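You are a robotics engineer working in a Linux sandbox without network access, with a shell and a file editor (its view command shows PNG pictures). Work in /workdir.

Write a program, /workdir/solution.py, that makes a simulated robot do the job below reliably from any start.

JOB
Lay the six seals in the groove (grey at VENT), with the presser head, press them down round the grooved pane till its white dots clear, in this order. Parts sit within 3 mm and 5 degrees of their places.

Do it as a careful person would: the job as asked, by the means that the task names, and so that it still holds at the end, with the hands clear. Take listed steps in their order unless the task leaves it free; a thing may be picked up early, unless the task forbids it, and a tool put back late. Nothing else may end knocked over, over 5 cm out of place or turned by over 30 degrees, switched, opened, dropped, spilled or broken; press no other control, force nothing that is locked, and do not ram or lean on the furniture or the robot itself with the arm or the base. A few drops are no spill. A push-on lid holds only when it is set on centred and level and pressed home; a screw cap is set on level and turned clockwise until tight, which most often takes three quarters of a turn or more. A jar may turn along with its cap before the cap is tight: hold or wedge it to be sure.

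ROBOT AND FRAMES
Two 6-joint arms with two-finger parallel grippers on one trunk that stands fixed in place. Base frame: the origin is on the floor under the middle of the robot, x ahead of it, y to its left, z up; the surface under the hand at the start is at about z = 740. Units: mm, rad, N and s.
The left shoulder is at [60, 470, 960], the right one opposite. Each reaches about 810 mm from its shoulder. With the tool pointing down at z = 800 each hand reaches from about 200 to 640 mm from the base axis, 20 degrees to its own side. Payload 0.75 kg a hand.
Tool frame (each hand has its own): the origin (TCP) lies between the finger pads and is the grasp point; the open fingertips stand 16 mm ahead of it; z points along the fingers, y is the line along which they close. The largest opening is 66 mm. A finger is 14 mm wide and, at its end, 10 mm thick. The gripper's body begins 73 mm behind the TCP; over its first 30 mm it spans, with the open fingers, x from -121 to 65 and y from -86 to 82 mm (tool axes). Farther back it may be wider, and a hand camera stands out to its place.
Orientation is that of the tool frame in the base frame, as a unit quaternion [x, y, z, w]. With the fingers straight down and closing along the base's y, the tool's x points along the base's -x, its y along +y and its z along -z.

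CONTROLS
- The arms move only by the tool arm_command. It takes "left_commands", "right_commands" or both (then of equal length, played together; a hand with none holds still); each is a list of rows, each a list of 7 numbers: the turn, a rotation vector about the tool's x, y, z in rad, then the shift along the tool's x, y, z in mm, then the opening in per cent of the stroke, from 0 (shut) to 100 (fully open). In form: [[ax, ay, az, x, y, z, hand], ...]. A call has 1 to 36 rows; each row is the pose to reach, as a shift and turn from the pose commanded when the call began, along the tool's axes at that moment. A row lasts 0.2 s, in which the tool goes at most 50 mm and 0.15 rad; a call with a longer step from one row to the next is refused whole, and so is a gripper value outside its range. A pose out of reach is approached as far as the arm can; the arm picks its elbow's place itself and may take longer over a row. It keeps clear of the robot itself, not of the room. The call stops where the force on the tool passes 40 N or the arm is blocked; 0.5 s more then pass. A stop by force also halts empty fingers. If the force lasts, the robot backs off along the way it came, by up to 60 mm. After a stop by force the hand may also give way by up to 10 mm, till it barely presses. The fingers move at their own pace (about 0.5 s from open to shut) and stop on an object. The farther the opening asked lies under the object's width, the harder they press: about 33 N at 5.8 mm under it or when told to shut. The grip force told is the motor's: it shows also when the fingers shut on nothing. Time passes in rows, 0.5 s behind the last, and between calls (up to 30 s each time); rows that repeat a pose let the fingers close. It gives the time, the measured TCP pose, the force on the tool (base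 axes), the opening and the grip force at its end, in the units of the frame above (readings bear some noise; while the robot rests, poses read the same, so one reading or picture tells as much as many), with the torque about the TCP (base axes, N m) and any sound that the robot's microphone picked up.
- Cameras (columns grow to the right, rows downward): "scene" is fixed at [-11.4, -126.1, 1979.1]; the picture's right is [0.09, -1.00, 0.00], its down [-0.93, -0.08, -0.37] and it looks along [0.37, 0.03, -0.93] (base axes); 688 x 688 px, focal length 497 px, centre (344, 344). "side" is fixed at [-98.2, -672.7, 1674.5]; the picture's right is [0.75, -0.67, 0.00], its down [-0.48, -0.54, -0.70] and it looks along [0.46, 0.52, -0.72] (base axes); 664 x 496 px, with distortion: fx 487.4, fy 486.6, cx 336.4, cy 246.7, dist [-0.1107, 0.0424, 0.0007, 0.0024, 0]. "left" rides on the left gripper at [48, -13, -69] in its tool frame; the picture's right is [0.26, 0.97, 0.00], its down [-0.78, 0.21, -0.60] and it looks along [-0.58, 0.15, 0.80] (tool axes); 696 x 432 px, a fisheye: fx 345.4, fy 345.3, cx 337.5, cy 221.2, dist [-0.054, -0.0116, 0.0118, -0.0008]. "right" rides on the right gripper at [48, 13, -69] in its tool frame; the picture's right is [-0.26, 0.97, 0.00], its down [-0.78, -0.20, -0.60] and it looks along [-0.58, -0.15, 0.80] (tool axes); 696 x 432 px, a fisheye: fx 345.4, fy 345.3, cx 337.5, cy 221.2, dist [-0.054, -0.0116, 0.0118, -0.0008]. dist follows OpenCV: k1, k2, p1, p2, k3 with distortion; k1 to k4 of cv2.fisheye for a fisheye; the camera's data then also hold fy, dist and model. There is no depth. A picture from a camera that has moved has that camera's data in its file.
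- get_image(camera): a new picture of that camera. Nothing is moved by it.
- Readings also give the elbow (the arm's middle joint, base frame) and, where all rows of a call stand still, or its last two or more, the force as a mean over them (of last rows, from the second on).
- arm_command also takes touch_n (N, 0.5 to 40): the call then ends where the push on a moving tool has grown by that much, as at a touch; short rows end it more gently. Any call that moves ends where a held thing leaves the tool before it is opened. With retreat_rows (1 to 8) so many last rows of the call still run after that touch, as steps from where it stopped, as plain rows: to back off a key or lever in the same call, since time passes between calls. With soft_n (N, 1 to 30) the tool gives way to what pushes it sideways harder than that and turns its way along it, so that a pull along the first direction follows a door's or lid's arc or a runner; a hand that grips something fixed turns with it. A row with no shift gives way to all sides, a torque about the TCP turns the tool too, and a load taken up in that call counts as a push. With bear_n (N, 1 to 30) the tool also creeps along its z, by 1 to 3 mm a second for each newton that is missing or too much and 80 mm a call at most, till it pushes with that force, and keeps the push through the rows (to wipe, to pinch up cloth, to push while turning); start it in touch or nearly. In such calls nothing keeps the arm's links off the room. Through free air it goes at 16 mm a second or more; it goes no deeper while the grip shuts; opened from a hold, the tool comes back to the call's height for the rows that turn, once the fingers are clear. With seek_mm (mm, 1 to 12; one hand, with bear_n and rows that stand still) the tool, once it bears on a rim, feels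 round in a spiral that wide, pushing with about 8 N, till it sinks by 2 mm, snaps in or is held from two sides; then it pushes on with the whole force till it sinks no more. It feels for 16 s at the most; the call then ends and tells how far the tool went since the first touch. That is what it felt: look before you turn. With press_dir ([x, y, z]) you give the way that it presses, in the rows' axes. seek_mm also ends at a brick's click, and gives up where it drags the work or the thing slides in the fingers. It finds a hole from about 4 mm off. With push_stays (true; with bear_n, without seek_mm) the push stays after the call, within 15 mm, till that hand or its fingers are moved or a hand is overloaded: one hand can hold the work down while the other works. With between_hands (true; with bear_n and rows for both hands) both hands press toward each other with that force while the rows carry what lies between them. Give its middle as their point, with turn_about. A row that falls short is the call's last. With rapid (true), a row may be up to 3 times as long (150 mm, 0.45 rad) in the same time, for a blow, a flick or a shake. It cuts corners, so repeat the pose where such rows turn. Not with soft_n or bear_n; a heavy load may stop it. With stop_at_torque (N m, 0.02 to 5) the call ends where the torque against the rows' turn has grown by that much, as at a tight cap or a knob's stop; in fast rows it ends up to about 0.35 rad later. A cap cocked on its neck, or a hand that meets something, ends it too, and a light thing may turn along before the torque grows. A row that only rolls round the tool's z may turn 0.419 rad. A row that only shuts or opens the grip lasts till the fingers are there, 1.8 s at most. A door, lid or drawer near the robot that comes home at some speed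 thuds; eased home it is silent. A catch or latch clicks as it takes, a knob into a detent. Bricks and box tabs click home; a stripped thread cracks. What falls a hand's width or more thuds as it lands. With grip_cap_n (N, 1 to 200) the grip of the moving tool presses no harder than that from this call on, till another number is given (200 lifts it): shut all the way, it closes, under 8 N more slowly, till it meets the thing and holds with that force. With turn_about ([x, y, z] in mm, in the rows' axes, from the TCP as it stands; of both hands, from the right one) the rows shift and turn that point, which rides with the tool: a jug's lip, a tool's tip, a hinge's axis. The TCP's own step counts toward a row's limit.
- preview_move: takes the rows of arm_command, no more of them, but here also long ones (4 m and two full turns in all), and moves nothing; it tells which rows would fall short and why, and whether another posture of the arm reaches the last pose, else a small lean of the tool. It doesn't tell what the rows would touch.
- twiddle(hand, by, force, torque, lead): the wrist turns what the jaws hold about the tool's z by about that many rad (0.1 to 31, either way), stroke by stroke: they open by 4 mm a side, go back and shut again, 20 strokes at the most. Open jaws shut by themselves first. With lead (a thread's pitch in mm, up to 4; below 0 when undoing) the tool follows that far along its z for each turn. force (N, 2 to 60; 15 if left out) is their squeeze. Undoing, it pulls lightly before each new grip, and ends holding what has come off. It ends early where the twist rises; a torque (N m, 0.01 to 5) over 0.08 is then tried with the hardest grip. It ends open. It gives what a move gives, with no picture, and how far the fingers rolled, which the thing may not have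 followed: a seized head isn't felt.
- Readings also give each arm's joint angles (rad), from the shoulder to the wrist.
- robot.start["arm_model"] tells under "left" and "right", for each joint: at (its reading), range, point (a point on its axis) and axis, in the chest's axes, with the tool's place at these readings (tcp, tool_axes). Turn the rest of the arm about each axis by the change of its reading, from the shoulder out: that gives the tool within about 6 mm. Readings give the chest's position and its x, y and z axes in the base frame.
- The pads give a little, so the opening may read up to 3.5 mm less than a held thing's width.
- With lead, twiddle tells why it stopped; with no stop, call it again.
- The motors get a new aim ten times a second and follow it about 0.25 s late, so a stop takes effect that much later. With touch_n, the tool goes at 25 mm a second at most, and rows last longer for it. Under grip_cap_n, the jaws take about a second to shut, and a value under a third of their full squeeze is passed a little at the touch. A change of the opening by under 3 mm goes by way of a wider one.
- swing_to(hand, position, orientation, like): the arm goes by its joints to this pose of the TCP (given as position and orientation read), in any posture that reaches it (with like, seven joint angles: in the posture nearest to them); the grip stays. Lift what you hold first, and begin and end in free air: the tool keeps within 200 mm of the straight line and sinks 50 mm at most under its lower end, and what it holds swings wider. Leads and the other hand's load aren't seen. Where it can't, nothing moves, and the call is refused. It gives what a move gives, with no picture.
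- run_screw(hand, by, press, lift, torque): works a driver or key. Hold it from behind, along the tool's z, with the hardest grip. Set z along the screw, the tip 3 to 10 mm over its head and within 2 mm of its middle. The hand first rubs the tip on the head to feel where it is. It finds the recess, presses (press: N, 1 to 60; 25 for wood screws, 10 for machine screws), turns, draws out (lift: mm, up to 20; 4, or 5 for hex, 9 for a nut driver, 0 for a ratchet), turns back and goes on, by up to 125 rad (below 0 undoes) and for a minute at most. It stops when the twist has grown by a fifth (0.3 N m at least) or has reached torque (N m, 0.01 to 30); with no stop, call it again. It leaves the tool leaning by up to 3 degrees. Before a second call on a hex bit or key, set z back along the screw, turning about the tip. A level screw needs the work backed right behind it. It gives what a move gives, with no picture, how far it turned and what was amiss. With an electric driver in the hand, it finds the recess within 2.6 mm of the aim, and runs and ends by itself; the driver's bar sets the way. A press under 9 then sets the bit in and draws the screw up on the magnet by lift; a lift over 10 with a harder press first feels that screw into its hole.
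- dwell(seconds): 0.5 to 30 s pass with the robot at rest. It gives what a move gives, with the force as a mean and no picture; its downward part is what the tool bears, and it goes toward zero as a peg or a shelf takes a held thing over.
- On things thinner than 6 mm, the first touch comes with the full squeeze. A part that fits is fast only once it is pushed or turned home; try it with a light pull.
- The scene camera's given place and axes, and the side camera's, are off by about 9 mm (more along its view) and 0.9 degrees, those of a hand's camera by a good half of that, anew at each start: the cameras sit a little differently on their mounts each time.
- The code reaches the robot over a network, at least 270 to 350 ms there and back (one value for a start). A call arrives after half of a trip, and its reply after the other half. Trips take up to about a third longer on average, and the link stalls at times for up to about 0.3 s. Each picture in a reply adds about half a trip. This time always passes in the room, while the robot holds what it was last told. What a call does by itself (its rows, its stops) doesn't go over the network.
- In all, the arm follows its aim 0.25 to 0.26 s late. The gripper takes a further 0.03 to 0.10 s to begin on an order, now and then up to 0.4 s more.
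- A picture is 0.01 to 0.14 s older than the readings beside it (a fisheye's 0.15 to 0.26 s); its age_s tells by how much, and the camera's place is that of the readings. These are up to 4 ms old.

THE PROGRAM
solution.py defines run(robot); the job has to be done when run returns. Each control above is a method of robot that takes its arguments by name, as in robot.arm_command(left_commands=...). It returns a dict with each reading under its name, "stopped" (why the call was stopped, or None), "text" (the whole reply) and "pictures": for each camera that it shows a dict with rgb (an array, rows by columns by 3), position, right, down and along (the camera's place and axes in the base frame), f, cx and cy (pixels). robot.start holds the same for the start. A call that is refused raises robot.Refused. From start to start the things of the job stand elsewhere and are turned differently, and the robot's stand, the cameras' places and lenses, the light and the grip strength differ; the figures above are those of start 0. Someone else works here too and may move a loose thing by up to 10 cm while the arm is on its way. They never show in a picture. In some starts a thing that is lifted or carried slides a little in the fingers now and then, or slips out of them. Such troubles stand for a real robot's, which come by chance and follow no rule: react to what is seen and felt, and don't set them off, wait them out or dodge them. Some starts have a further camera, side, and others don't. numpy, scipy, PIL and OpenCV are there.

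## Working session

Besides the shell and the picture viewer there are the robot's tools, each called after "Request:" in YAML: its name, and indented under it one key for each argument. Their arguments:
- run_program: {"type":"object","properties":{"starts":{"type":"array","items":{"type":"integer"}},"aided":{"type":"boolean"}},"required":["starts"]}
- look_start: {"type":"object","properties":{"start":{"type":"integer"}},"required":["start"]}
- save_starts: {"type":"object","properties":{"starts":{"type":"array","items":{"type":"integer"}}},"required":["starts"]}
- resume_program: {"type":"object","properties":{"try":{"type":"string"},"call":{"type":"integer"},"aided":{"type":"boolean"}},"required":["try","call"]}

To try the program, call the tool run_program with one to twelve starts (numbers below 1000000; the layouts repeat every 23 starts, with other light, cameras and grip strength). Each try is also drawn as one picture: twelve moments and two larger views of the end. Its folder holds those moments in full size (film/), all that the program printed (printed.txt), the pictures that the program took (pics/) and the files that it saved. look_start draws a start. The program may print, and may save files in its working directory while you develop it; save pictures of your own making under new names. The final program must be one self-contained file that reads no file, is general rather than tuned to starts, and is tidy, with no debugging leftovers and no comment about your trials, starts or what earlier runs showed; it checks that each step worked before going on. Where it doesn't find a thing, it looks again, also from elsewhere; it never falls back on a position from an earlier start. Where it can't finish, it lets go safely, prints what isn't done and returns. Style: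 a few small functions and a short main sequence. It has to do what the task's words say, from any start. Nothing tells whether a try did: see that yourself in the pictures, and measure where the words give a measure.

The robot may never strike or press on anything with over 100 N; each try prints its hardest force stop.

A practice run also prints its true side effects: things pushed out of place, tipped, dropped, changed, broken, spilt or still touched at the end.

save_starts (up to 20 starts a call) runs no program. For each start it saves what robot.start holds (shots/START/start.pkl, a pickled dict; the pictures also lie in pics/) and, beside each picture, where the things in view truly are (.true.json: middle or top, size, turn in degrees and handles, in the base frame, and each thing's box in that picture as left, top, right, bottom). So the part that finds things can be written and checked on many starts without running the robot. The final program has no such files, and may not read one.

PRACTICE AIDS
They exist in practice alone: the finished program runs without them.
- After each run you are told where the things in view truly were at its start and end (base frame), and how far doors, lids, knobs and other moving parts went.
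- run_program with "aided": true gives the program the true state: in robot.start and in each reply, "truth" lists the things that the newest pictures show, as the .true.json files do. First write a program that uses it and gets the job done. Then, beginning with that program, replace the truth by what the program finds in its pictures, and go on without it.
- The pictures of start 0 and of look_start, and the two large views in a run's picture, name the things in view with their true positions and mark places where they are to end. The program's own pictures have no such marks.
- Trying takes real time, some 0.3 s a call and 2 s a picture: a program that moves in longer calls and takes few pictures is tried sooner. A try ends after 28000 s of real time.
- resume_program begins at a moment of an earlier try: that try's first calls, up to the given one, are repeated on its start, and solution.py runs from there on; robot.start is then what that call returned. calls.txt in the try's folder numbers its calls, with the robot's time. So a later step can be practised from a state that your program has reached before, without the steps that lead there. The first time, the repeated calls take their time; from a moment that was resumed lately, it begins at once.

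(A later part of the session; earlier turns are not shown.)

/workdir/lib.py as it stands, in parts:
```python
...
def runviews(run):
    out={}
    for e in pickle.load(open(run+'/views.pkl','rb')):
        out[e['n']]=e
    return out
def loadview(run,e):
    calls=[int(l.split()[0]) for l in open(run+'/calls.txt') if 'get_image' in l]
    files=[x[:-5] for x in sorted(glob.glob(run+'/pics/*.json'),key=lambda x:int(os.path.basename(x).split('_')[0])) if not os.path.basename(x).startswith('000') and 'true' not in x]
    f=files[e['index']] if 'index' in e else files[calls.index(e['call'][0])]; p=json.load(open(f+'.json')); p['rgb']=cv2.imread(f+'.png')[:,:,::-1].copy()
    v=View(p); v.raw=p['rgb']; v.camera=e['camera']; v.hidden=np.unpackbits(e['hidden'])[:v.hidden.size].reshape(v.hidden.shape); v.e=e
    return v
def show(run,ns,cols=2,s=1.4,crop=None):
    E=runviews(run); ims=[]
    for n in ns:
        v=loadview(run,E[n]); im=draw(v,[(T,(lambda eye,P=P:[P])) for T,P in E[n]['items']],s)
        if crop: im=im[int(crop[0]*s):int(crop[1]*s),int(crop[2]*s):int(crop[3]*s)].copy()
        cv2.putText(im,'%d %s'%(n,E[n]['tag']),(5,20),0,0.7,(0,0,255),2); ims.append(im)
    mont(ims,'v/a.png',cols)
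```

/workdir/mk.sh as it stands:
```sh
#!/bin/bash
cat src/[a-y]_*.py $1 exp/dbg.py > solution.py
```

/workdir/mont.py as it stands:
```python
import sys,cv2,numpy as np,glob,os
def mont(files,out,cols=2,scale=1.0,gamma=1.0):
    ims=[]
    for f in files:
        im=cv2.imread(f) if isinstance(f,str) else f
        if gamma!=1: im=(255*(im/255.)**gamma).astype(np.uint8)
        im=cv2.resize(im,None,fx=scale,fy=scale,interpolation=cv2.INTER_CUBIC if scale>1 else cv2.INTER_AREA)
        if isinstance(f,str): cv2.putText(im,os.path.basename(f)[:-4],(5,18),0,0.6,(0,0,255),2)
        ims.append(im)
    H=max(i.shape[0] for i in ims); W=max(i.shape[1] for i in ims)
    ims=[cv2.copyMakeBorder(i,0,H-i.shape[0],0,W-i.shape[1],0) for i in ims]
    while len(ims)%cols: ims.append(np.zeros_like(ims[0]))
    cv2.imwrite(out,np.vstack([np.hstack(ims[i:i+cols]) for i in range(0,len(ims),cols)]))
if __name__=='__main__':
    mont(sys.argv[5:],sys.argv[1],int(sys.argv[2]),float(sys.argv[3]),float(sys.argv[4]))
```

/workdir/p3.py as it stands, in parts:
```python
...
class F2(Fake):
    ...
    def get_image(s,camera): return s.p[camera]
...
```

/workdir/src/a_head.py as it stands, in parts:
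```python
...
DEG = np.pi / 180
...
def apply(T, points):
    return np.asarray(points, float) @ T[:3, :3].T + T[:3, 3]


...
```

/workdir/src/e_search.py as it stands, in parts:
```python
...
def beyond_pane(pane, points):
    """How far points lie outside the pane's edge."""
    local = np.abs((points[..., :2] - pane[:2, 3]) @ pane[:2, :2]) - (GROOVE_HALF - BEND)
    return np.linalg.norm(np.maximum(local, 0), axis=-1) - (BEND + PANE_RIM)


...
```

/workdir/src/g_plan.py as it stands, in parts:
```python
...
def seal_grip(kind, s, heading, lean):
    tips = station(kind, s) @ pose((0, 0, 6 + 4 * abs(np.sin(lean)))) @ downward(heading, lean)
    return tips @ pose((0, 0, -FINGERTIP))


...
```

Request:
run_program:
  starts: [28,29,30,31,32,33]
  aided: true

```text
start 28: the program ran to its end; ended at 1012 s after 432 calls; force stops 0; side effects: none; picture: runs/019_start28/film.png
truly, at the start (base frame, mm): corner seal middle [545.0, -71.0, 748.0], turned 162.0 degrees; corner seal middle [561.0, 424.0, 748.0], turned 104.0 degrees; corner seal middle [374.0, 392.0, 748.0], turned 98.0 degrees; corner seal middle [368.0, -69.0, 748.0], turned 103.0 degrees; straight seal middle [392.0, -237.0, 748.0], turned 136.0 degrees; vent seal middle [454.0, 542.0, 748.0], turned -82.0 degrees; presser head middle [635.0, -178.0, 769.0], turned -171.0 degrees; grooved pane middle [449.0, 189.0, 766.0], turned -90.0 degrees
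truly, at the end (base frame, mm): corner seal middle [391.0, 76.0, 774.0], turned 135.0 degrees; corner seal middle [507.0, 302.0, 774.0], turned -45.0 degrees; corner seal middle [507.0, 76.0, 774.0], turned -135.0 degrees; corner seal middle [391.0, 303.0, 774.0], turned 44.0 degrees; straight seal middle [539.0, 189.0, 774.0], turned 90.0 degrees; vent seal middle [359.0, 189.0, 774.0], turned 90.0 degrees; presser head middle [636.0, -176.0, 769.0], turned -174.0 degrees; grooved pane middle [449.0, 189.0, 766.0], turned -90.0 degrees
Trouble in seal_pane: the corner is not where it was

start 29: the program ran to its end; ended at 430 s after 172 calls; force stops 5, the hardest at 58 N; side effects: none; picture: runs/019_start29/film.png
truly, at the start (base frame, mm): corner seal middle [532.0, -30.0, 748.0], turned 150.0 degrees; corner seal middle [606.0, 520.0, 748.0], turned 71.0 degrees; corner seal middle [457.0, 425.0, 748.0], turned 174.0 degrees; corner seal middle [372.0, 34.0, 748.0], turned -158.0 degrees; straight seal middle [430.0, -92.0, 748.0], turned -169.0 degrees; vent seal middle [418.0, 599.0, 748.0], turned -38.0 degrees; presser head middle [627.0, -113.0, 769.0], turned 141.0 degrees; grooved pane middle [449.0, 260.0, 766.0], turned -90.0 degrees
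truly, at the end (base frame, mm): corner seal middle [390.0, 373.0, 774.0], turned 46.0 degrees; corner seal middle [507.0, 147.0, 774.0], turned -134.0 degrees; corner seal middle [457.0, 425.0, 748.0], turned 174.0 degrees; corner seal middle [506.0, 373.0, 774.0], turned -45.0 degrees; straight seal middle [430.0, -92.0, 748.0], turned -169.0 degrees; vent seal middle [418.0, 599.0, 748.0], turned -38.0 degrees; presser head middle [627.0, -113.0, 769.0], turned 141.0 degrees; grooved pane middle [449.0, 260.0, 766.0], turned -90.0 degrees
Trouble in seal_pane: stopped in row 6 (left hand): the force on the tool passed its limit at 52 N (the readings are from after the stop); the commanded pose is now the measured one
Trouble in seal_pane: stopped in row 6 (left hand): the force on the tool passed its limit at 58 N (the readings are from after the stop); the commanded pose is now the measured one
Trouble in seal_pane: stopped in row 6 (left hand): the force on the tool passed its limit at 48 N (the readings are from after the stop); the commanded pose is now the measured one
Trouble in seal_pane: stopped in row 6 (left hand): the force on the tool passed its limit at 50 N (the readings are from after the stop); the commanded pose is now the measured one
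Trouble in seal_pane: stopped in row 6 (left hand): the force on the tool passed its limit at 53 N (the readings are from after the stop); the commanded pose is now the measured one
Not done: of six seals, 3 are laid and 0 are pressed down.

start 30: the program ran to its end; ended at 833 s after 379 calls; force stops 0; side effects: none; picture: runs/019_start30/film.png
truly, at the start (base frame, mm): corner seal middle [462.0, -63.0, 748.0], turned -174.0 degrees; corner seal middle [599.0, 453.0, 748.0], turned -169.0 degrees; corner seal middle [452.0, 380.0, 748.0], turned 179.0 degrees; corner seal middle [333.0, 28.0, 748.0], turned -115.0 degrees; straight seal middle [389.0, -135.0, 748.0], turned -42.0 degrees; vent seal middle [386.0, 491.0, 748.0], turned -171.0 degrees; presser head middle [641.0, -105.0, 769.0], turned -143.0 degrees; grooved pane middle [449.0, 189.0, 766.0], turned -90.0 degrees
truly, at the end (base frame, mm): corner seal middle [391.0, 303.0, 774.0], turned 45.0 degrees; corner seal middle [507.0, 302.0, 774.0], turned -45.0 degrees; corner seal middle [390.0, 77.0, 774.0], turned 135.0 degrees; corner seal middle [507.0, 76.0, 774.0], turned -135.0 degrees; straight seal middle [538.0, 189.0, 774.0], turned -90.0 degrees; vent seal middle [358.0, 190.0, 774.0], turned 90.0 degrees; presser head middle [641.0, -104.0, 769.0], turned -140.0 degrees; grooved pane middle [449.0, 189.0, 766.0], turned -90.0 degrees

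start 31: the program ran to its end; ended at 887 s after 378 calls; force stops 0; side effects: none; picture: runs/019_start31/film.png
truly, at the start (base frame, mm): corner seal middle [539.0, -15.0, 748.0], turned -178.0 degrees; corner seal middle [614.0, 610.0, 748.0], turned 122.0 degrees; corner seal middle [366.0, 469.0, 748.0], turned 27.0 degrees; corner seal middle [374.0, 51.0, 748.0], turned 144.0 degrees; straight seal middle [425.0, -99.0, 748.0], turned 5.0 degrees; vent seal middle [374.0, 625.0, 748.0], turned -147.0 degrees; presser head middle [602.0, -143.0, 769.0], turned 165.0 degrees; grooved pane middle [449.0, 260.0, 766.0], turned -90.0 degrees
truly, at the end (base frame, mm): corner seal middle [390.0, 147.0, 774.0], turned 134.0 degrees; corner seal middle [507.0, 146.0, 774.0], turned -135.0 degrees; corner seal middle [507.0, 373.0, 774.0], turned -45.0 degrees; corner seal middle [390.0, 373.0, 774.0], turned 45.0 degrees; straight seal middle [538.0, 260.0, 774.0], turned 90.0 degrees; vent seal middle [359.0, 260.0, 774.0], turned 90.0 degrees; presser head middle [604.0, -140.0, 769.0], turned 171.0 degrees; grooved pane middle [449.0, 260.0, 766.0], turned -90.0 degrees

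start 32: the program ran to its end; ended at 776 s after 346 calls; force stops 0; side effects: none; picture: runs/019_start32/film.png
truly, at the start (base frame, mm): corner seal middle [550.0, 81.0, 748.0], turned 97.0 degrees; corner seal middle [561.0, 551.0, 748.0], turned 54.0 degrees; corner seal middle [348.0, 457.0, 748.0], turned 168.0 degrees; corner seal middle [344.0, 102.0, 748.0], turned -13.0 degrees; straight seal middle [343.0, -60.0, 748.0], turned 73.0 degrees; vent seal middle [399.0, 609.0, 748.0], turned 145.0 degrees; presser head middle [569.0, -100.0, 769.0], turned -110.0 degrees; grooved pane middle [449.0, 260.0, 766.0], turned -90.0 degrees
truly, at the end (base frame, mm): corner seal middle [391.0, 373.0, 774.0], turned 44.0 degrees; corner seal middle [507.0, 373.0, 774.0], turned -45.0 degrees; corner seal middle [508.0, 147.0, 774.0], turned -134.0 degrees; corner seal middle [391.0, 148.0, 774.0], turned 135.0 degrees; straight seal middle [539.0, 261.0, 774.0], turned 90.0 degrees; vent seal middle [359.0, 260.0, 774.0], turned -90.0 degrees; presser head middle [571.0, -99.0, 769.0], turned -111.0 degrees; grooved pane middle [449.0, 260.0, 766.0], turned -90.0 degrees

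start 33: the program ran to its end; ended at 339 s after 138 calls; force stops 4, the hardest at 40 N; side effects: none; picture: runs/019_start33/film.png
truly, at the start (base frame, mm): corner seal middle [555.0, 6.0, 748.0], turned -70.0 degrees; corner seal middle [607.0, 440.0, 748.0], turned 113.0 degrees; corner seal middle [415.0, 381.0, 748.0], turned -13.0 degrees; corner seal middle [411.0, -40.0, 748.0], turned 168.0 degrees; straight seal middle [364.0, -124.0, 748.0], turned -8.0 degrees; vent seal middle [359.0, 541.0, 748.0], turned 30.0 degrees; presser head middle [655.0, -111.0, 769.0], turned 142.0 degrees; grooved pane middle [449.0, 189.0, 766.0], turned -90.0 degrees
truly, at the end (base frame, mm): corner seal middle [544.0, 4.0, 748.0], turned -72.0 degrees; corner seal middle [508.0, 302.0, 774.0], turned -46.0 degrees; corner seal middle [391.0, 303.0, 774.0], turned 45.0 degrees; corner seal middle [507.0, 77.0, 774.0], turned -135.0 degrees; straight seal middle [364.0, -124.0, 748.0], turned -8.0 degrees; vent seal middle [359.0, 541.0, 748.0], turned 30.0 degrees; presser head middle [655.0, -111.0, 769.0], turned 142.0 degrees; grooved pane middle [449.0, 189.0, 766.0], turned -90.0 degrees
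Trouble in seal_pane: a pose is beyond the left arm's reach
Trouble in seal_pane: stopped in row 6 (left hand): the held thing left the tool; the commanded pose is now the measured one
Trouble in seal_pane: a pose is beyond the left arm's reach
Trouble in seal_pane: stopped in row 7 (left hand): the force on the tool passed its limit at 40 N (the readings are from after the stop); the commanded pose is now the measured one
Trouble in seal_pane: stopped in row 6 (left hand): the force on the tool passed its limit at 40 N (the readings are from after the stop); the commanded pose is now the measured one
Not done: of six seals, 3 are laid and 0 are pressed down.
Trouble in clear_hands: stopped in row 3 (left hand): the force on the tool passed its limit at 40 N (the readings are from after the stop); the commanded pose is now the measured one
Trouble in clear_hands: stopped in row 5 (left hand): the force on the tool passed its limit at 40 N (the readings are from after the stop); the commanded pose is now the measured one
```

```bash
cd /workdir; grep -nE "TROUBLE" runs/019_start29/out.txt | head -2 | cut -c1-100; awk '/=== SLOT 3/{c++} c==1' runs/019_start29/out.txt | cut -c1-230 | head -30; echo; awk '/=== SLOT 3/{c++} c>=1' runs/019_start33/out.txt | cut -c1-230 | head -60
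```

```text
147:#119 t281  TROUBLE stopped in row 6 (left hand): the force on the tool passed its limit at 52 N 
161:#132 t318  TROUBLE stopped in row 6 (left hand): the force on the tool passed its limit at 58 N 
#112 t256  === SLOT 3
#114 t270     drive l [360. 490. 843.] bow 0 err [ 1.1 -2.   1.5] [-0.6 -0.4 -0. ] way [ -825  -562   937   939  -895 -4405] dq [  0  -2   0  19   5 -14] lag [ -3 -20   7 -20 -11  15] F [ 9  3 -3] w 66.10
#115 t270  spot [('corner', array([458., 427., 740.]))]
#115 t270 [v35] measure corner 0.94 66 [ 2.37 -4.87  0.09 -0.   -0.    0.02] [459.82 421.68 740.05] TRUE [457.0, 425.0, 748.0] yaw 174.0 tilt 0 z [740.0, 755.0]
#115 t270  PLAN corner left 6.69 [-55.  26.  22.] lean 24.00 36 [459. 465. 740.]
#116 t277     drive l [405. 440. 793.] bow 60 err [-2.1 -1.2 -0.9] [-0.1  0.2 -0.1] way [ 205  246 -117  160 -162  -39] dq [ 2  0  6  4  0 -3] lag [ -1   9 -10 -19  -8  14] F [-9  0  4] w 66.10
#117 t277 [v36] measure corner 0.96 47 [ 0.85  0.53  0.82 -0.   -0.    0.02] [460.44 422.23 740.86] TRUE [457.0, 425.0, 748.0] yaw 174.0 tilt 0 z [740.0, 755.0]
#118 t279     drive l [407. 440. 789.] bow 0.00 err [ 0.1 -0.5  0.2] [-0.1 -0.1 -0.3] way [  1  16   3  49 -25 -34] dq [  0   0   0   5   1 -10] lag [ -2   9   4 -22  -9  22] F [3 0 4] w 35.90
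#119 t281  STOP stopped in row 6 (left hand): the force on the tool passed its limit at 52 N (the readings are from after the stop); the commanded pose is now the measured one
#119 t281  TROUBLE stopped in row 6 (left hand): the force on the tool passed its limit at 52 N (the readings are from after the stop); the commanded pose is now the measured one
#121 t285     drive l [408. 445. 832.] bow 0.00 err [0.1 1.8 0.5] [ 0.8 -0.7 -0.2] way [   0 -158  -18 -251  117  283] dq [  2  -7   7  -5 -17  -6] lag [ -3 -19 -14 -20  16  32] F [ 0 -1 -8] w 49.60
#123 t292     drive l [ 72. 761. 984.] bow 0 err [-3.5  1.  -6.1] [ 0.1 -0.2  0.4] way [-1396  -339  -291  -730   786  1624] dq [-14   7  14   3 -22  -8] lag [ 10 -28 -20 -27  21  33] F [ 0  0 -7] w 49.60
#124 t292  survey [('straight', [438.0, -87.0, 740.0]), ('vent', [420.0, 594.0, 740.0]), ('corner', [460.0, 421.0, 740.0]), ('presser', [630.0, -105.0, 740.0])] {}

#104 t247  === SLOT 3
#106 t259     drive l [511.  87. 844.] bow 0 err [ 0.8 -1.7  2.4] [ 0.  -0.2 -0.1] way [   12    18   -26   379  -870 -3203] dq [ 2  1 -9 -5  5  4] lag [  1   5   5   3 -10  -4] F [-3  3  3] w 66.00
#107 t259  spot [('corner', array([558.,   3., 740.]))]
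#107 t259 [v36] measure corner 1.00 81 [-5.17  5.98 -0.32 -0.    0.    0.11] [552.99   7.62 739.71] TRUE [555.0, 6.0, 748.0] yaw -70.0 tilt 0 z [740.0, 755.0]
#107 t259  PLAN corner left 4.29 [26.  5. 22.] lean 24.00 36 [354.   3. 740.]
#108 t264     drive l [551.  36. 792.] bow 0 err [-0.6  1.3 -1.7] [ 0.6  0.  -0.1] way [  31  342 -489  -50  138  118] dq [ 1  1  1 -9  4  2] lag [ 1  2  0  4 -4  3] F [-16  14   2] w 66.00
#109 t264 [v37] measure corner 0.94 72 [ 1.19 -1.24  0.02  0.    0.   -0.02] [554.1    6.59 739.77] TRUE [555.0, 6.0, 748.0] yaw -70.0 tilt 0 z [740.0, 755.0]
#110 t266     drive l [552.  35. 788.] bow 0.00 err [-1.1  0.9  0. ] [-0.1  0.3 -0.1] way [ -5  25 -34  21   9 -28] dq [-2 -6 12  7 -3 -5] lag [ -2   9 -11  -2   2   2] F [-10   8   3] w 36.10
#111 t268     drive l [555.  33. 763.] bow 0.00 err [ 2.3 -1.2  1.1] [-0.3 -0.2  0.2] way [  2  51 -13  -2 -41  -3] dq [ -1   7 -17   0   4   3] lag [  3  -1   9  -4 -11  -3] F [-5  5  3] w 36.10
#112 t269     drive l [553.  34. 763.] bow 0.00 err [-0.3  0.6  0.9] [ 0.2 -0.1 -0.1] way [ 1 -7 17  0 -4 -3] dq [ 1 -5  6 -5  0  1] lag [  2 -48  11   4  -8  -3] F [ 20 -16  -6] w 36.10
#113 t271  gripped 11.60 [-0.86  0.86  2.04]
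#113 t271  TROUBLE a pose is beyond the left arm's reach
#114 t273  STOP stopped in row 6 (left hand): the held thing left the tool; the commanded pose is now the measured one
#114 t273  TROUBLE stopped in row 6 (left hand): the held thing left the tool; the commanded pose is now the measured one
#116 t276     drive l [553.  33. 869.] bow 0.00 err [-0.1 -0.5  3.5] [-0.3 -0.1 -0.3] way [  0 -50 -71  -9 120  18] dq [-1 -5  0  5  1 -6] lag [  0 -46   3  -7  -3  11] F [ 5 -4 -6] w 13.00
#118 t286     drive l [119. 753. 978.] bow 0 err [  2.7  -1.4 -12.3] [-2.1 -0.6 -0.1] way [-2067 -1167  1341  -127   236   294] dq [-2 31 11 18 -8 -9] lag [ -1 -48   3 -20   7  14] F [ 3 10 -1] w 13.00
#119 t286  survey [('corner', [552.0, -6.0, 740.0]), ('vent', [363.0, 540.0, 740.0]), ('straight', [351.0, -120.0, 740.0]), ('corner', [790.0, -334.0, 740.0]), ('presser', [639.0, -111.0, 740.0])] {}
#119 t286  === SLOT 3
#121 t304     drive l [517.  81. 856.] bow 0 err [ 3.6  0.3 14.6] [-0.7 -1.5 -0.3] way [2046  894 -794  163 -527 -409] dq [ -3 -26   4  -4  -4  -8] lag [ 6  7 -9 -6  1 11] F [-12   9   2] w 65.60
#122 t304  spot [('corner', array([561.,  -9., 740.]))]
#122 t304 [v38] measure corner 0.99 88 [-4.32  6.31 -0.56 -0.    0.    0.08] [556.73  -3.77 739.47] TRUE [559.0, -5.0, 748.0] yaw -71.0 tilt 0 z [740.0, 755.0]
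#122 t304  PLAN corner left 4.68 [30.  6. 22.] lean 24.00 36 [354.   3. 740.]
#123 t309     drive l [555.  26. 799.] bow 0 err [ 1.4 -0.5  5.2] [ 0.2 -0.3 -0.1] way [  43  382 -531  -77  158  193] dq [  1   0 -17  -8  16   4] lag [  3   0  11  -5 -11  11] F [-18  16   2] w 65.60
#124 t309 [v39] measure corner 0.96 74 [ 0.6  -1.22 -0.15 -0.    0.   -0.01] [557.27  -4.82 739.37] TRUE [559.0, -5.0, 748.0] yaw -71.0 tilt 0 z [740.0, 755.0]
#125 t311     drive l [555.  25. 789.] bow 0.00 err [ 0.9 -0.6  1.9] [ 0.  -0.5  0.2] way [ -3  24 -10  19  -8 -23] dq [ 2 -3  2 -9 -5  7] lag [-3  3  5  5 -8 -1] F [-14  10   4] w 35.30
#126 t312     drive l [553.  26. 786.] bow 0.00 err [-1.2  0.2 -1.9] [-0.1  0.2  0. ] way [-2  3 -2  9  5 -7] dq [ 0 -3 13  5 -9 -2] lag [-2  5 -7 -3  4  4] F [-9  8  2] w 35.30
#127 t315     drive l [555.  25. 764.] bow 0.00 err [ 1.2 -0.4  2.5] [-0.  -0.   0.1] way [  0  48 -14  -1 -35  -4] dq [ -1   2 -12  -2   9   3] lag [  1   1   9  -4 -15   0] F [-18  14   4] w 35.30
#128 t316     drive l [557.  24. 767.] bow 0.00 err [ 2.8 -1.9  5.7] [-0.3 -0.4  0.1] way [ 1 -2 12  2 -9 -3] dq [  0   3 -24  -2  12   3] lag [  1 -56  40   2 -23  -1] F [ 17 -16  -5] w 35.30
#129 t317     drive l [554.  26. 760.] bow 0.00 err [ 0.2  0.9 -1.7] [0.1 0.  0.2] way [  0  -3  24   2 -12  -3] dq [-1  0  5 -2 -5  3] lag [  2 -55  31   2 -15  -3] F [ 21 -18  -8] w 35.30
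#130 t318  gripped 11.50 [-0.04  1.13 -1.16]
#130 t318  TROUBLE a pose is beyond the left arm's reach
#131 t321  STOP stopped in row 7 (left hand): the force on the tool passed its limit at 40 N (the readings are from after the stop); the commanded pose is now the measured one
#131 t321  TROUBLE stopped in row 7 (left hand): the force on the tool passed its limit at 40 N (the readings are from after the stop); the commanded pose is now the measured one
#132 t323  STOP stopped in row 6 (left hand): the force on the tool passed its limit at 40 N (the readings are from after the stop); the commanded pose is now the measured one
#132 t323  TROUBLE stopped in row 6 (left hand): the force on the tool passed its limit at 40 N (the readings are from after the stop); the commanded pose is now the measured one
#133 t324  STOP stopped in row 3 (left hand): the force on the tool passed its limit at 40 N (the readings are from after the stop); the commanded pose is now the measured one
#133 t324  TROUBLE stopped in row 3 (left hand): the force on the tool passed its limit at 40 N (the readings are from after the stop); the commanded pose is now the measured one
#134 t326  STOP stopped in row 5 (left hand): the force on the tool passed its limit at 40 N (the readings are from after the stop); the commanded pose is now the measured one
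#134 t326  TROUBLE stopped in row 5 (left hand): the force on the tool passed its limit at 40 N (the readings are from after the stop); the commanded pose is now the measured one
#136 t330     drive l [526.  49. 830.] bow 0.00 err [-0.9  0.2  3.7] [-0.3 -0.1  0.3] way [  0 -64 -42  -4 106  10] dq [  0 -17  22   2 -11   4] lag [  1 -34   0  -5   0   2] F [ 0  0 -6] w 12.90
#138 t339     drive l [115. 749. 971.] bow 0 err [ -1.5  -5.8 -18.8] [-2.5 -0.9  0.1] way [-2085 -1211  1334   -84   111   192] dq [-18  25  41  24 -26 -23] lag [ 16 -45  -7 -28  15  29] F [ 3 10 -1] w 12.90
```

```bash
cd /workdir && for k in 28 30; do grep -E "TOUCH|PRESS|DOT|RETURN|PLAN|TROUBLE" runs/019_start$k/out.txt | cut -c1-150 | awk '{printf "%s | ", $0; if (NR%2==0) print ""}'; echo; done
```

```text
#36 t106  PLAN corner left 0.00 [-0.  0. 22.] lean 0.00 36 [525. 313. 766.] | #64 t160  PLAN corner left 2.12 [-30.   6.  22.] lean 24.00 36 [524.  64. 766.] | 
#66 t164  TROUBLE the corner is not where it was | #74 t192  PLAN corner left 2.12 [-30.   6.  22.] lean 24.00 36 [524.  64. 766.] | 
#106 t268  PLAN corner right 3.00 [-0.  0. 22.] lean 0.00 36 [312.   3. 740.] | #126 t314  PLAN corner left 0.00 [-0.  0. 22.] lean 0.00 36 [386. 313. 766.] | 
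#153 t381  PLAN corner right 3.43 [-2. -0. 22.] lean 24.00 36 [333.   3. 740.] | #171 t425  PLAN corner left 0.00 [-0.  0. 22.] lean 0.00 36 [385.  64. 766.] | 
#199 t490  PLAN straight right 3.03 [-0.  0. 22.] lean 0.00 36 [312.   3. 740.] | #216 t532  PLAN straight left 0.03 [-4.  0. 22.] lean 0.00 36 [545. 188. 766.] | 
#241 t577  PLAN vent left 0.03 [-4.  0. 22.] lean 0.00 36 [365. 189. 766.] | #283 t681  === PRESS [0, 1, 2, 3, 4, 5] | 
#288 t700  PLAN presser right 3.59 [-7. -2. 34.] lean 27.00 55.40 [333.   3. 740.] | #306 t748  PLAN presser left 0.24 [-2. -1. 32.] lean 9.00 55.40 [539.  87. 782.] | 
#317 t769  TOUCH [ 0.21 -1.81  0.95] [-2.1  1.6  4.5] | #318 t771  PRESS [ 0.73 -1.46  0.07] [ 4.8 -3.1 16.5] | 
#323 t779  TOUCH [-0.04 -0.64 -1.09] [ 2.  -3.1  4.7] | #324 t782  PRESS [ 0.2  -0.42 -1.36] [ 3.7 -4.9 19. ] | 
#329 t790  TOUCH [ 0.74 -1.38  0.42] [ 8.5 -8.4  7.4] | #330 t793  PRESS [ 0.26 -0.89 -0.78] [ 7.5 -9.4 18.2] | 
#335 t802  TOUCH [ 1.25 -0.77 -0.49] [2.6 0.1 1.8] | #336 t804  PRESS [ 1.52 -0.59 -0.97] [ 11.1 -10.5  18.2] | 
#341 t814  TOUCH [ 0.78  0.11 -0.1 ] [ 3.8 -2.2  5.5] | #342 t817  PRESS [ 0.41  1.06 -0.9 ] [ 9.8 -7.  18.4] | 
#347 t824  TOUCH [-0.6   1.    0.18] [ 3.9 -0.5  5.7] | #348 t827  PRESS [-1.63  1.71 -0.37] [ 3.7 -2.  18.4] | 
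#353 t835  TOUCH [-1.62  0.29  0.04] [ 3.1 -0.7  5.6] | #354 t837  PRESS [-2.36  1.29 -0.46] [ 4.8 -2.4 18.7] | 
#359 t846  TOUCH [-0.92 -0.84  0.66] [-13.5   3.5   5.9] | #360 t848  PRESS [-0.65 -0.48  0.38] [-5.9  0.1 18. ] | 
#365 t856  TOUCH [-2.28  0.06 -0.76] [-10.3   2.    5.5] | #366 t859  PRESS [-1.12  0.31 -0.72] [ 0.  -0.1 18.8] | 
#371 t866  TOUCH [-0.4  -0.91  1.03] [-2.4  0.9  2.7] | #372 t869  PRESS [-1.35  0.2  -0.62] [-0.4  0.2 13.4] | 
#377 t877  TOUCH [-1.24 -1.32 -0.75] [ 2.  -2.   4.2] | #378 t879  PRESS [-1.34 -0.9  -1.03] [ 3.4 -1.5 17.3] | 
#383 t887  TOUCH [ 0.92 -1.89  0.19] [ 2.5 -3.2  2.6] | #384 t890  PRESS [ 0.17 -0.64 -0.65] [ 2.2 -3.1 17.2] | 
#393 t908 [v105] DOT 0 161.08 168.16 | #393 t908 [v106] DOT 0 159.72 168.16 | 
#395 t913 [v107] DOT 1 167.62 171.27 | #395 t913 [v108] DOT 1 178.38 171.27 | 
#398 t922 [v109] DOT 2 153.69 154.21 | #398 t922 [v110] DOT 2 152.27 154.21 | 
#401 t933 [v111] DOT 3 178.44 191.88 | #401 t933 [v112] DOT 3 176.41 191.88 | 
#404 t942 [v113] DOT 4 157.73 167.09 | #404 t942 [v114] DOT 4 162.13 167.09 | 
#407 t951 [v115] DOT 5 161.75 167.78 | #407 t951 [v116] DOT 5 157.55 167.78 | 
#409 t955  === RETURN | #415 t976  PLAN presser right 0.71 [-7. -2. 34.] lean 27.00 55.40 [ 641. -180.  742.] | 

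#35 t104  PLAN corner left 0.13 [-8.  0. 22.] lean 0.00 36 [518. 315. 766.] | #57 t147  PLAN corner left 1.98 [-26.   5.  22.] lean 24.00 36 [518.  66. 766.] | 
#86 t197  PLAN corner left 3.20 [-29.   5.  21.] lean 35.00 36 [379. 315. 766.] | #116 t270  PLAN corner left 4.80 [39. 11. 21.] lean 35.00 26 [459. 402. 740.] | 
#134 t307  PLAN corner left 0.13 [-8.  0. 22.] lean 0.00 36 [379.  66. 766.] | #162 t357  PLAN straight left 1.57 [21. -0. 21.] lean 35.00 36 [538. 190. 766.] | 
#187 t409  PLAN vent left 0.13 [-8.  0. 22.] lean 0.00 36 [358. 191. 766.] | #222 t496  === PRESS [0, 1, 2, 3, 4, 5] | 
#229 t518  PLAN presser right 3.71 [-8. -5. 34.] lean 36.00 55.40 [333.   3. 740.] | #248 t567  PLAN presser left 0.24 [-3.  0. 32.] lean 9.00 55.40 [533.  90. 782.] | 
#261 t590  TOUCH [ 0.19 -0.71 -0.3 ] [ 1.1 -1.9  4.1] | #262 t593  PRESS [-0.04 -0.22 -0.78] [ 0.2 -1.5 15.2] | 
#267 t601  TOUCH [ 1.5  -0.84 -0.5 ] [ 1.2 -1.7  2.8] | #268 t603  PRESS [ 1.57 -1.19 -0.99] [ 4.9 -7.2 19.4] | 
#273 t611  TOUCH [ 0.11 -0.25  0.32] [ 3.3 -4.8  4.4] | #274 t614  PRESS [-0.24 -0.1  -0.56] [  8.2 -12.5  17.1] | 
#279 t622  TOUCH [ 0.52 -0.81  0.96] [-6.4  5.8  3.6] | #280 t624  PRESS [ 1.31 -1.33 -0.51] [ 1.2 -3.4 17.7] | 
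#285 t633  TOUCH [ 0.64  0.54 -1.09] [ 18.3 -12.9   8.7] | #286 t635  PRESS [-0.45  1.49 -1.38] [ 13.4 -10.8  19.4] | 
#291 t643  TOUCH [ 1.85 -1.43  0.77] [-16.6  10.1  -1. ] | #292 t646  PRESS [ 0.99 -0.8  -1.23] [-7.5  5.  11.6] | 
#297 t654  TOUCH [ 1.46 -0.57 -0.72] [ 2.6 -1.8  3.8] | #298 t657  PRESS [ 1.27 -0.16 -1.3 ] [-5.4  3.  13.9] | 
#303 t664  TOUCH [-1.89 -0.66 -1.29] [-8.9  3.3  2.1] | #304 t666  PRESS [-1.45 -0.65 -1.68] [10.8 -3.2 16.3] | 
#309 t675  TOUCH [ 0.72 -0.48 -0.47] [-9.3  3.3  2. ] | #310 t678  PRESS [ 1.43 -0.5  -0.97] [-1.3  0.8 14.2] | 
#315 t686  TOUCH [ 1.    0.62 -0.47] [-7.6  3.1  3.4] | #316 t688  PRESS [ 2.17  0.38 -0.75] [-4.2  1.8 13.5] | 
#321 t696  TOUCH [ 1.14 -0.    0.77] [-1.9 -0.3  9.8] | #322 t698  PRESS [1.23 0.28 0.27] [-1.9  0.5 20. ] | 
#327 t706  TOUCH [ 1.37 -1.33 -0.93] [ 2.6 -3.6  8.1] | #328 t708  PRESS [ 1.47 -0.99 -1.32] [ 5.5 -7.2 20.9] | 
#337 t726 [v93] DOT 0 188.59 195.21 | #337 t726 [v94] DOT 0 184.63 195.21 | 
#339 t731 [v95] DOT 1 192.12 198.06 | #339 t731 [v96] DOT 1 206.28 198.06 | 
#342 t740 [v97] DOT 2 177.23 176.91 | #342 t740 [v98] DOT 2 174.62 176.91 | 
#345 t751 [v99] DOT 3 202.62 214.39 | #345 t751 [v100] DOT 3 202.22 214.39 | 
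#348 t760 [v101] DOT 4 181.79 190.61 | #348 t760 [v102] DOT 4 186.02 190.61 | 
#351 t769 [v103] DOT 5 196.54 203.19 | #351 t769 [v104] DOT 5 202.19 203.19 | 
#353 t774  === RETURN | #361 t796  PLAN presser right 0.94 [-8. -5. 34.] lean 36.00 55.40 [ 640. -105.  740.] | 
```

```bash
cd /workdir && export OMP_NUM_THREADS=1; python3 -c "
from lib import *
show('runs/019_start29',[35,36],2,1.3)"; grep -E "^#(6[3-6]) " runs/019_start28/out.txt | cut -c1-200
```

```text
#63 t160     drive l [369.  29. 838.] bow 0 err [-0.7  3.2 -3.5] [0.9 0.  0.2] way [  174   252  -429  1131    31 -2808] dq [  1   1   6 -15   0  12] lag [ 1  8 -6  5  2 -9] F [-4  6  1] w 65.90
#64 t160  spot [('corner', array([369., -67., 740.]))]
#64 t160 [v23] measure corner 0.96 106 [ 0.75 -2.87 -1.1   0.    0.    0.04] [370.07 -69.13 738.88] TRUE [368.0, -69.0, 748.0] yaw 103.0 tilt 0 z [740.0, 755.0]
#64 t160  PLAN corner left 2.12 [-30.   6.  22.] lean 24.00 36 [524.  64. 766.]
#65 t164     drive l [358. -40. 792.] bow 0 err [ 0.1  1.3 -1.6] [ 0.3 -0.2 -0.1] way [ 104  219 -248  -34  -31  165] dq [ 0  1  3 -5 -1 -1] lag [ 2  6 -6  2 -4  2] F [-10  14   3] w 65.90
#66 t164 [v24] measure corner 0.03 3 [-0.55  2.2  -0.07  0.    0.    0.05] [369.38 -66.35 738.81] TRUE [402.0, -154.0, 748.0] yaw 102.0 tilt 0 z [740.0, 755.0]
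#66 t164  TROUBLE the corner is not where it was
```

View /workdir/v/a.png

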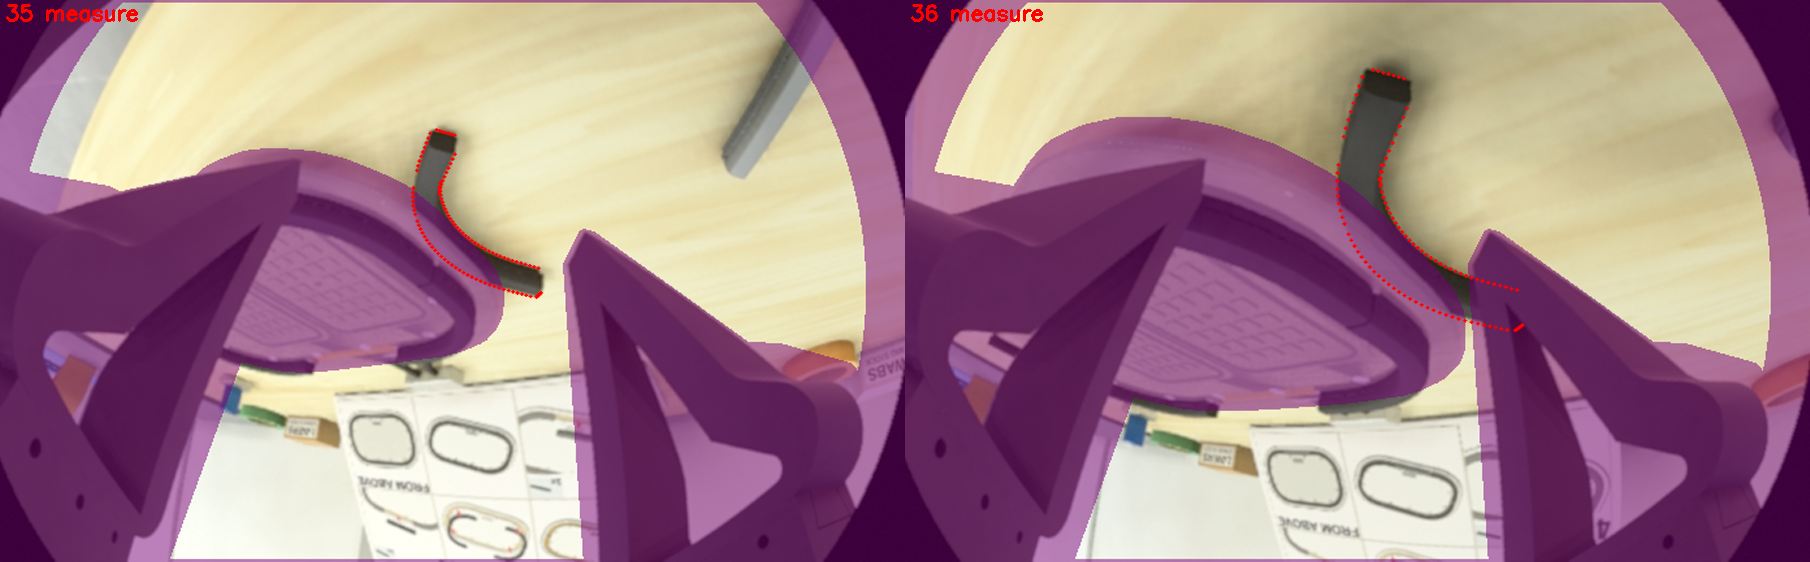

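```bash
cd /workdir && cat > exp/e11.py <<'E'
def run(robot):
    r=robot.start
    T=np.eye(4);T[:3,:3]=Rotation.from_quat(r['left_orientation']).as_matrix()
    d=T[:3,:3].T@np.array([0,0,-3.0])
    for k in range(9):
        r=robot.arm_command(left_commands=[[0,0,0,*map(float,d),54.5]]*2)
        print(k,r['left_position'],r['left_wrist_force'],r['left_torque'],r['left_gripper_width'],r['stopped'])
        if r['stopped'] or r['left_wrist_force'][2]>18: break
    for c in ('left','scene','side'):
        try: robot.get_image(camera=c)
        except Exception as e: print(e)
E
./mk.sh exp/e11.py
```

```text
(no output)
```

Request:
resume_program:
  try: "019_start29"
  call: 118
  aided: true

```text
start 29: the program ran to its end; ended at 280 s after 7 calls; force stops 0; side effects: seal pane is still touched; picture: runs/020_start29/film.png
truly, at the start (base frame, mm): corner seal middle [532.0, -30.0, 748.0], turned 150.0 degrees; corner seal middle [606.0, 520.0, 748.0], turned 71.0 degrees; corner seal middle [457.0, 425.0, 748.0], turned 174.0 degrees; corner seal middle [372.0, 34.0, 748.0], turned -158.0 degrees; straight seal middle [430.0, -92.0, 748.0], turned -169.0 degrees; vent seal middle [418.0, 599.0, 748.0], turned -38.0 degrees; presser head middle [627.0, -113.0, 769.0], turned 141.0 degrees; grooved pane middle [449.0, 260.0, 766.0], turned -90.0 degrees
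truly, at the end (base frame, mm): corner seal middle [390.0, 373.0, 774.0], turned 46.0 degrees; corner seal middle [507.0, 147.0, 774.0], turned -134.0 degrees; corner seal middle [457.0, 425.0, 748.0], turned 174.0 degrees; corner seal middle [507.0, 373.0, 774.0], turned -45.0 degrees; straight seal middle [430.0, -92.0, 748.0], turned -169.0 degrees; vent seal middle [418.0, 599.0, 748.0], turned -38.0 degrees; presser head middle [627.0, -113.0, 769.0], turned 141.0 degrees; grooved pane middle [449.0, 260.0, 766.0], turned -90.0 degrees; seal leaflet middle [797.0, 260.0, 873.0], turned -90.0 degrees
0 [405.3, 435.4, 787.1] [1.3, 0.8, 4.9] [-0.2, 0.13, -0.18] 35.4 None
1 [405.6, 435.4, 784.7] [1.5, 0.2, 4.8] [-0.17, 0.15, -0.16] 35.4 None
2 [405.3, 435.4, 783.7] [-2.4, 4.9, 10.4] [-0.35, 0.36, -0.34] 35.8 None
3 [405.8, 435.6, 783.5] [-5.7, 4.6, 20.0] [-0.41, 0.46, -0.37] 36.2 None
```

```bash
cd /workdir && ls runs/020_start29/pics; export OMP_NUM_THREADS=1; python3 - <<'E'
import cv2,glob,numpy as np
from mont import mont
fs=sorted(glob.glob('runs/020_start29/pics/*.png'))
fs=[f for f in fs if '000' not in f]
ims=[]
for f in fs:
    im=cv2.imread(f)
    if 'scene' in f: im=cv2.resize(im[230:430,80:330],None,fx=3,fy=3)
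    elif 'side' in f: im=cv2.resize(im[60:260,120:400],None,fx=3,fy=3)
    else: im=cv2.resize(im,None,fx=1.4,fy=1.4)
    ims.append(im)
mont(ims,'v/a.png',2)
E
```

```text
154_left.json
154_left.png
155_scene.json
155_scene.png
156_side.json
156_side.png
```

View /workdir/v/a.png

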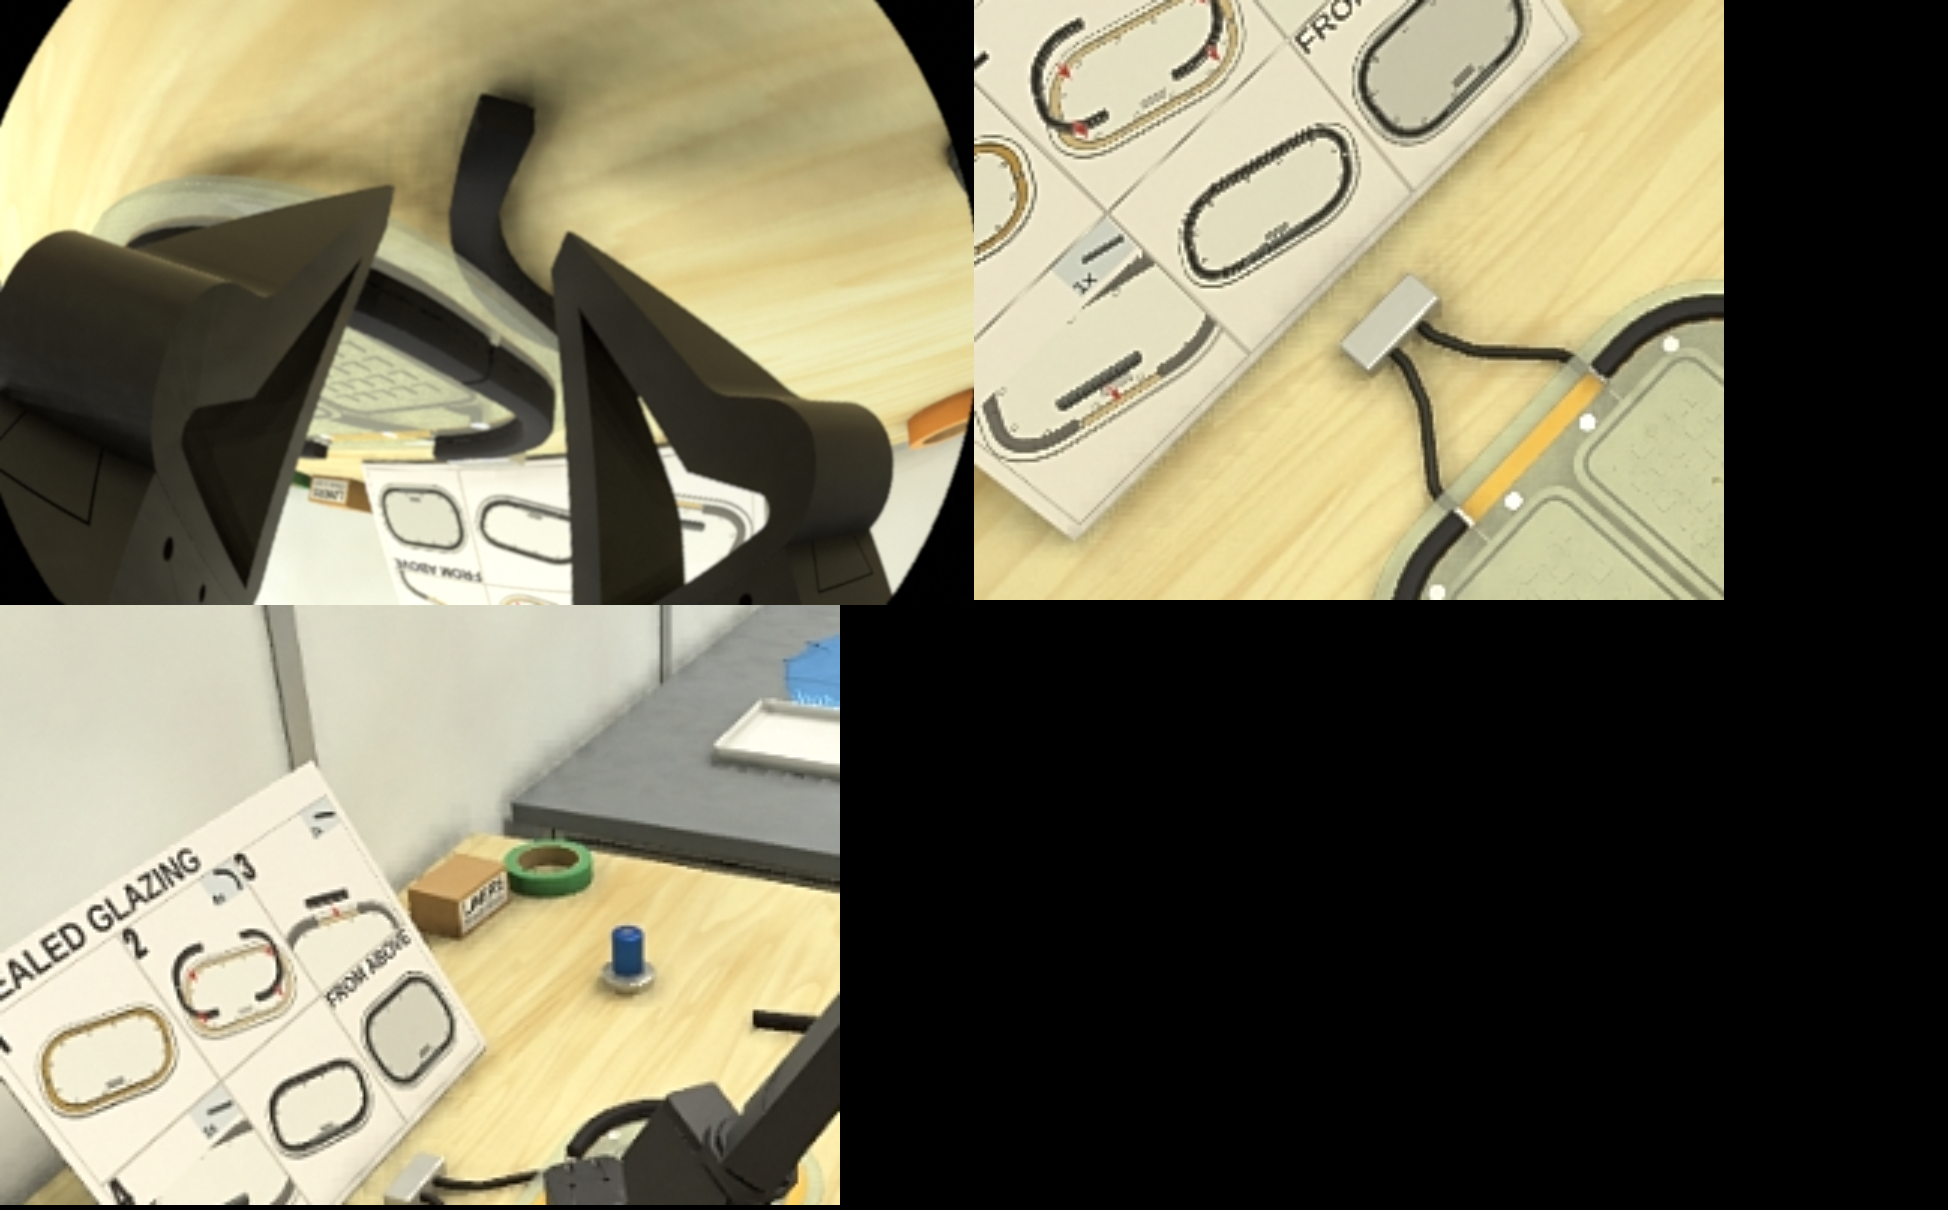

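```bash
cd /workdir && export OMP_NUM_THREADS=1; python3 - <<'E'
from lib import *
E=runviews('runs/019_start29')
seal=E[36]['items'][0][0]
print([ (n,E[n]['tag'],E[n]['items'][-1][0][:3,3].round(1)) for n in range(28,36) if E[n]['tag']=='pane'])
import re
l=[x for x in open('runs/019_start29/out.txt') if 'solve' in x][-1]; print(l)
pane=[E[n]['items'][-1][0] for n in range(28,36) if E[n]['tag']=='pane'][-1]
for h in (0,np.pi):
    hand=seal@seal_grip('corner',-56,h,24*DEG); print(hand[:3,3])
    for w,t in ((5,2),(7,2),(7,10),(5,10)):
        P=np.array([[x*w,s*(18+y*t),16] for x in (-1,1) for y in (0,1) for s in (1,-1)])
        print(w,t,beyond_pane(pane,apply(hand,P)).min().round(1))
v=loadview('runs/019_start29',E[36])
E
```

```text
[(30, 'pane', array([452.8, 259.2, 770.1])), (32, 'pane', array([452.9, 259.5, 770.4])), (33, 'pane', array([452. , 259.2, 770.1]))]
#31 t84  solve [0.85 2.15 0.64 0.34 0.9  0.67 0.71 0.33 0.5  0.43] [452.66 260.07] [-0.02  0.31 -0.26 -0.07 -0.9   0.8 ] [-0.57  0.25 -0.1   0.94  0.02  0.83]

[406.93 440.77 762.48]
5 2 2.6
7 2 0.8
7 10 -1.3
5 10 0.4
[415.21 430.72 762.61]
5 2 2.5
7 2 0.8
7 10 -1.4
5 10 0.4
```

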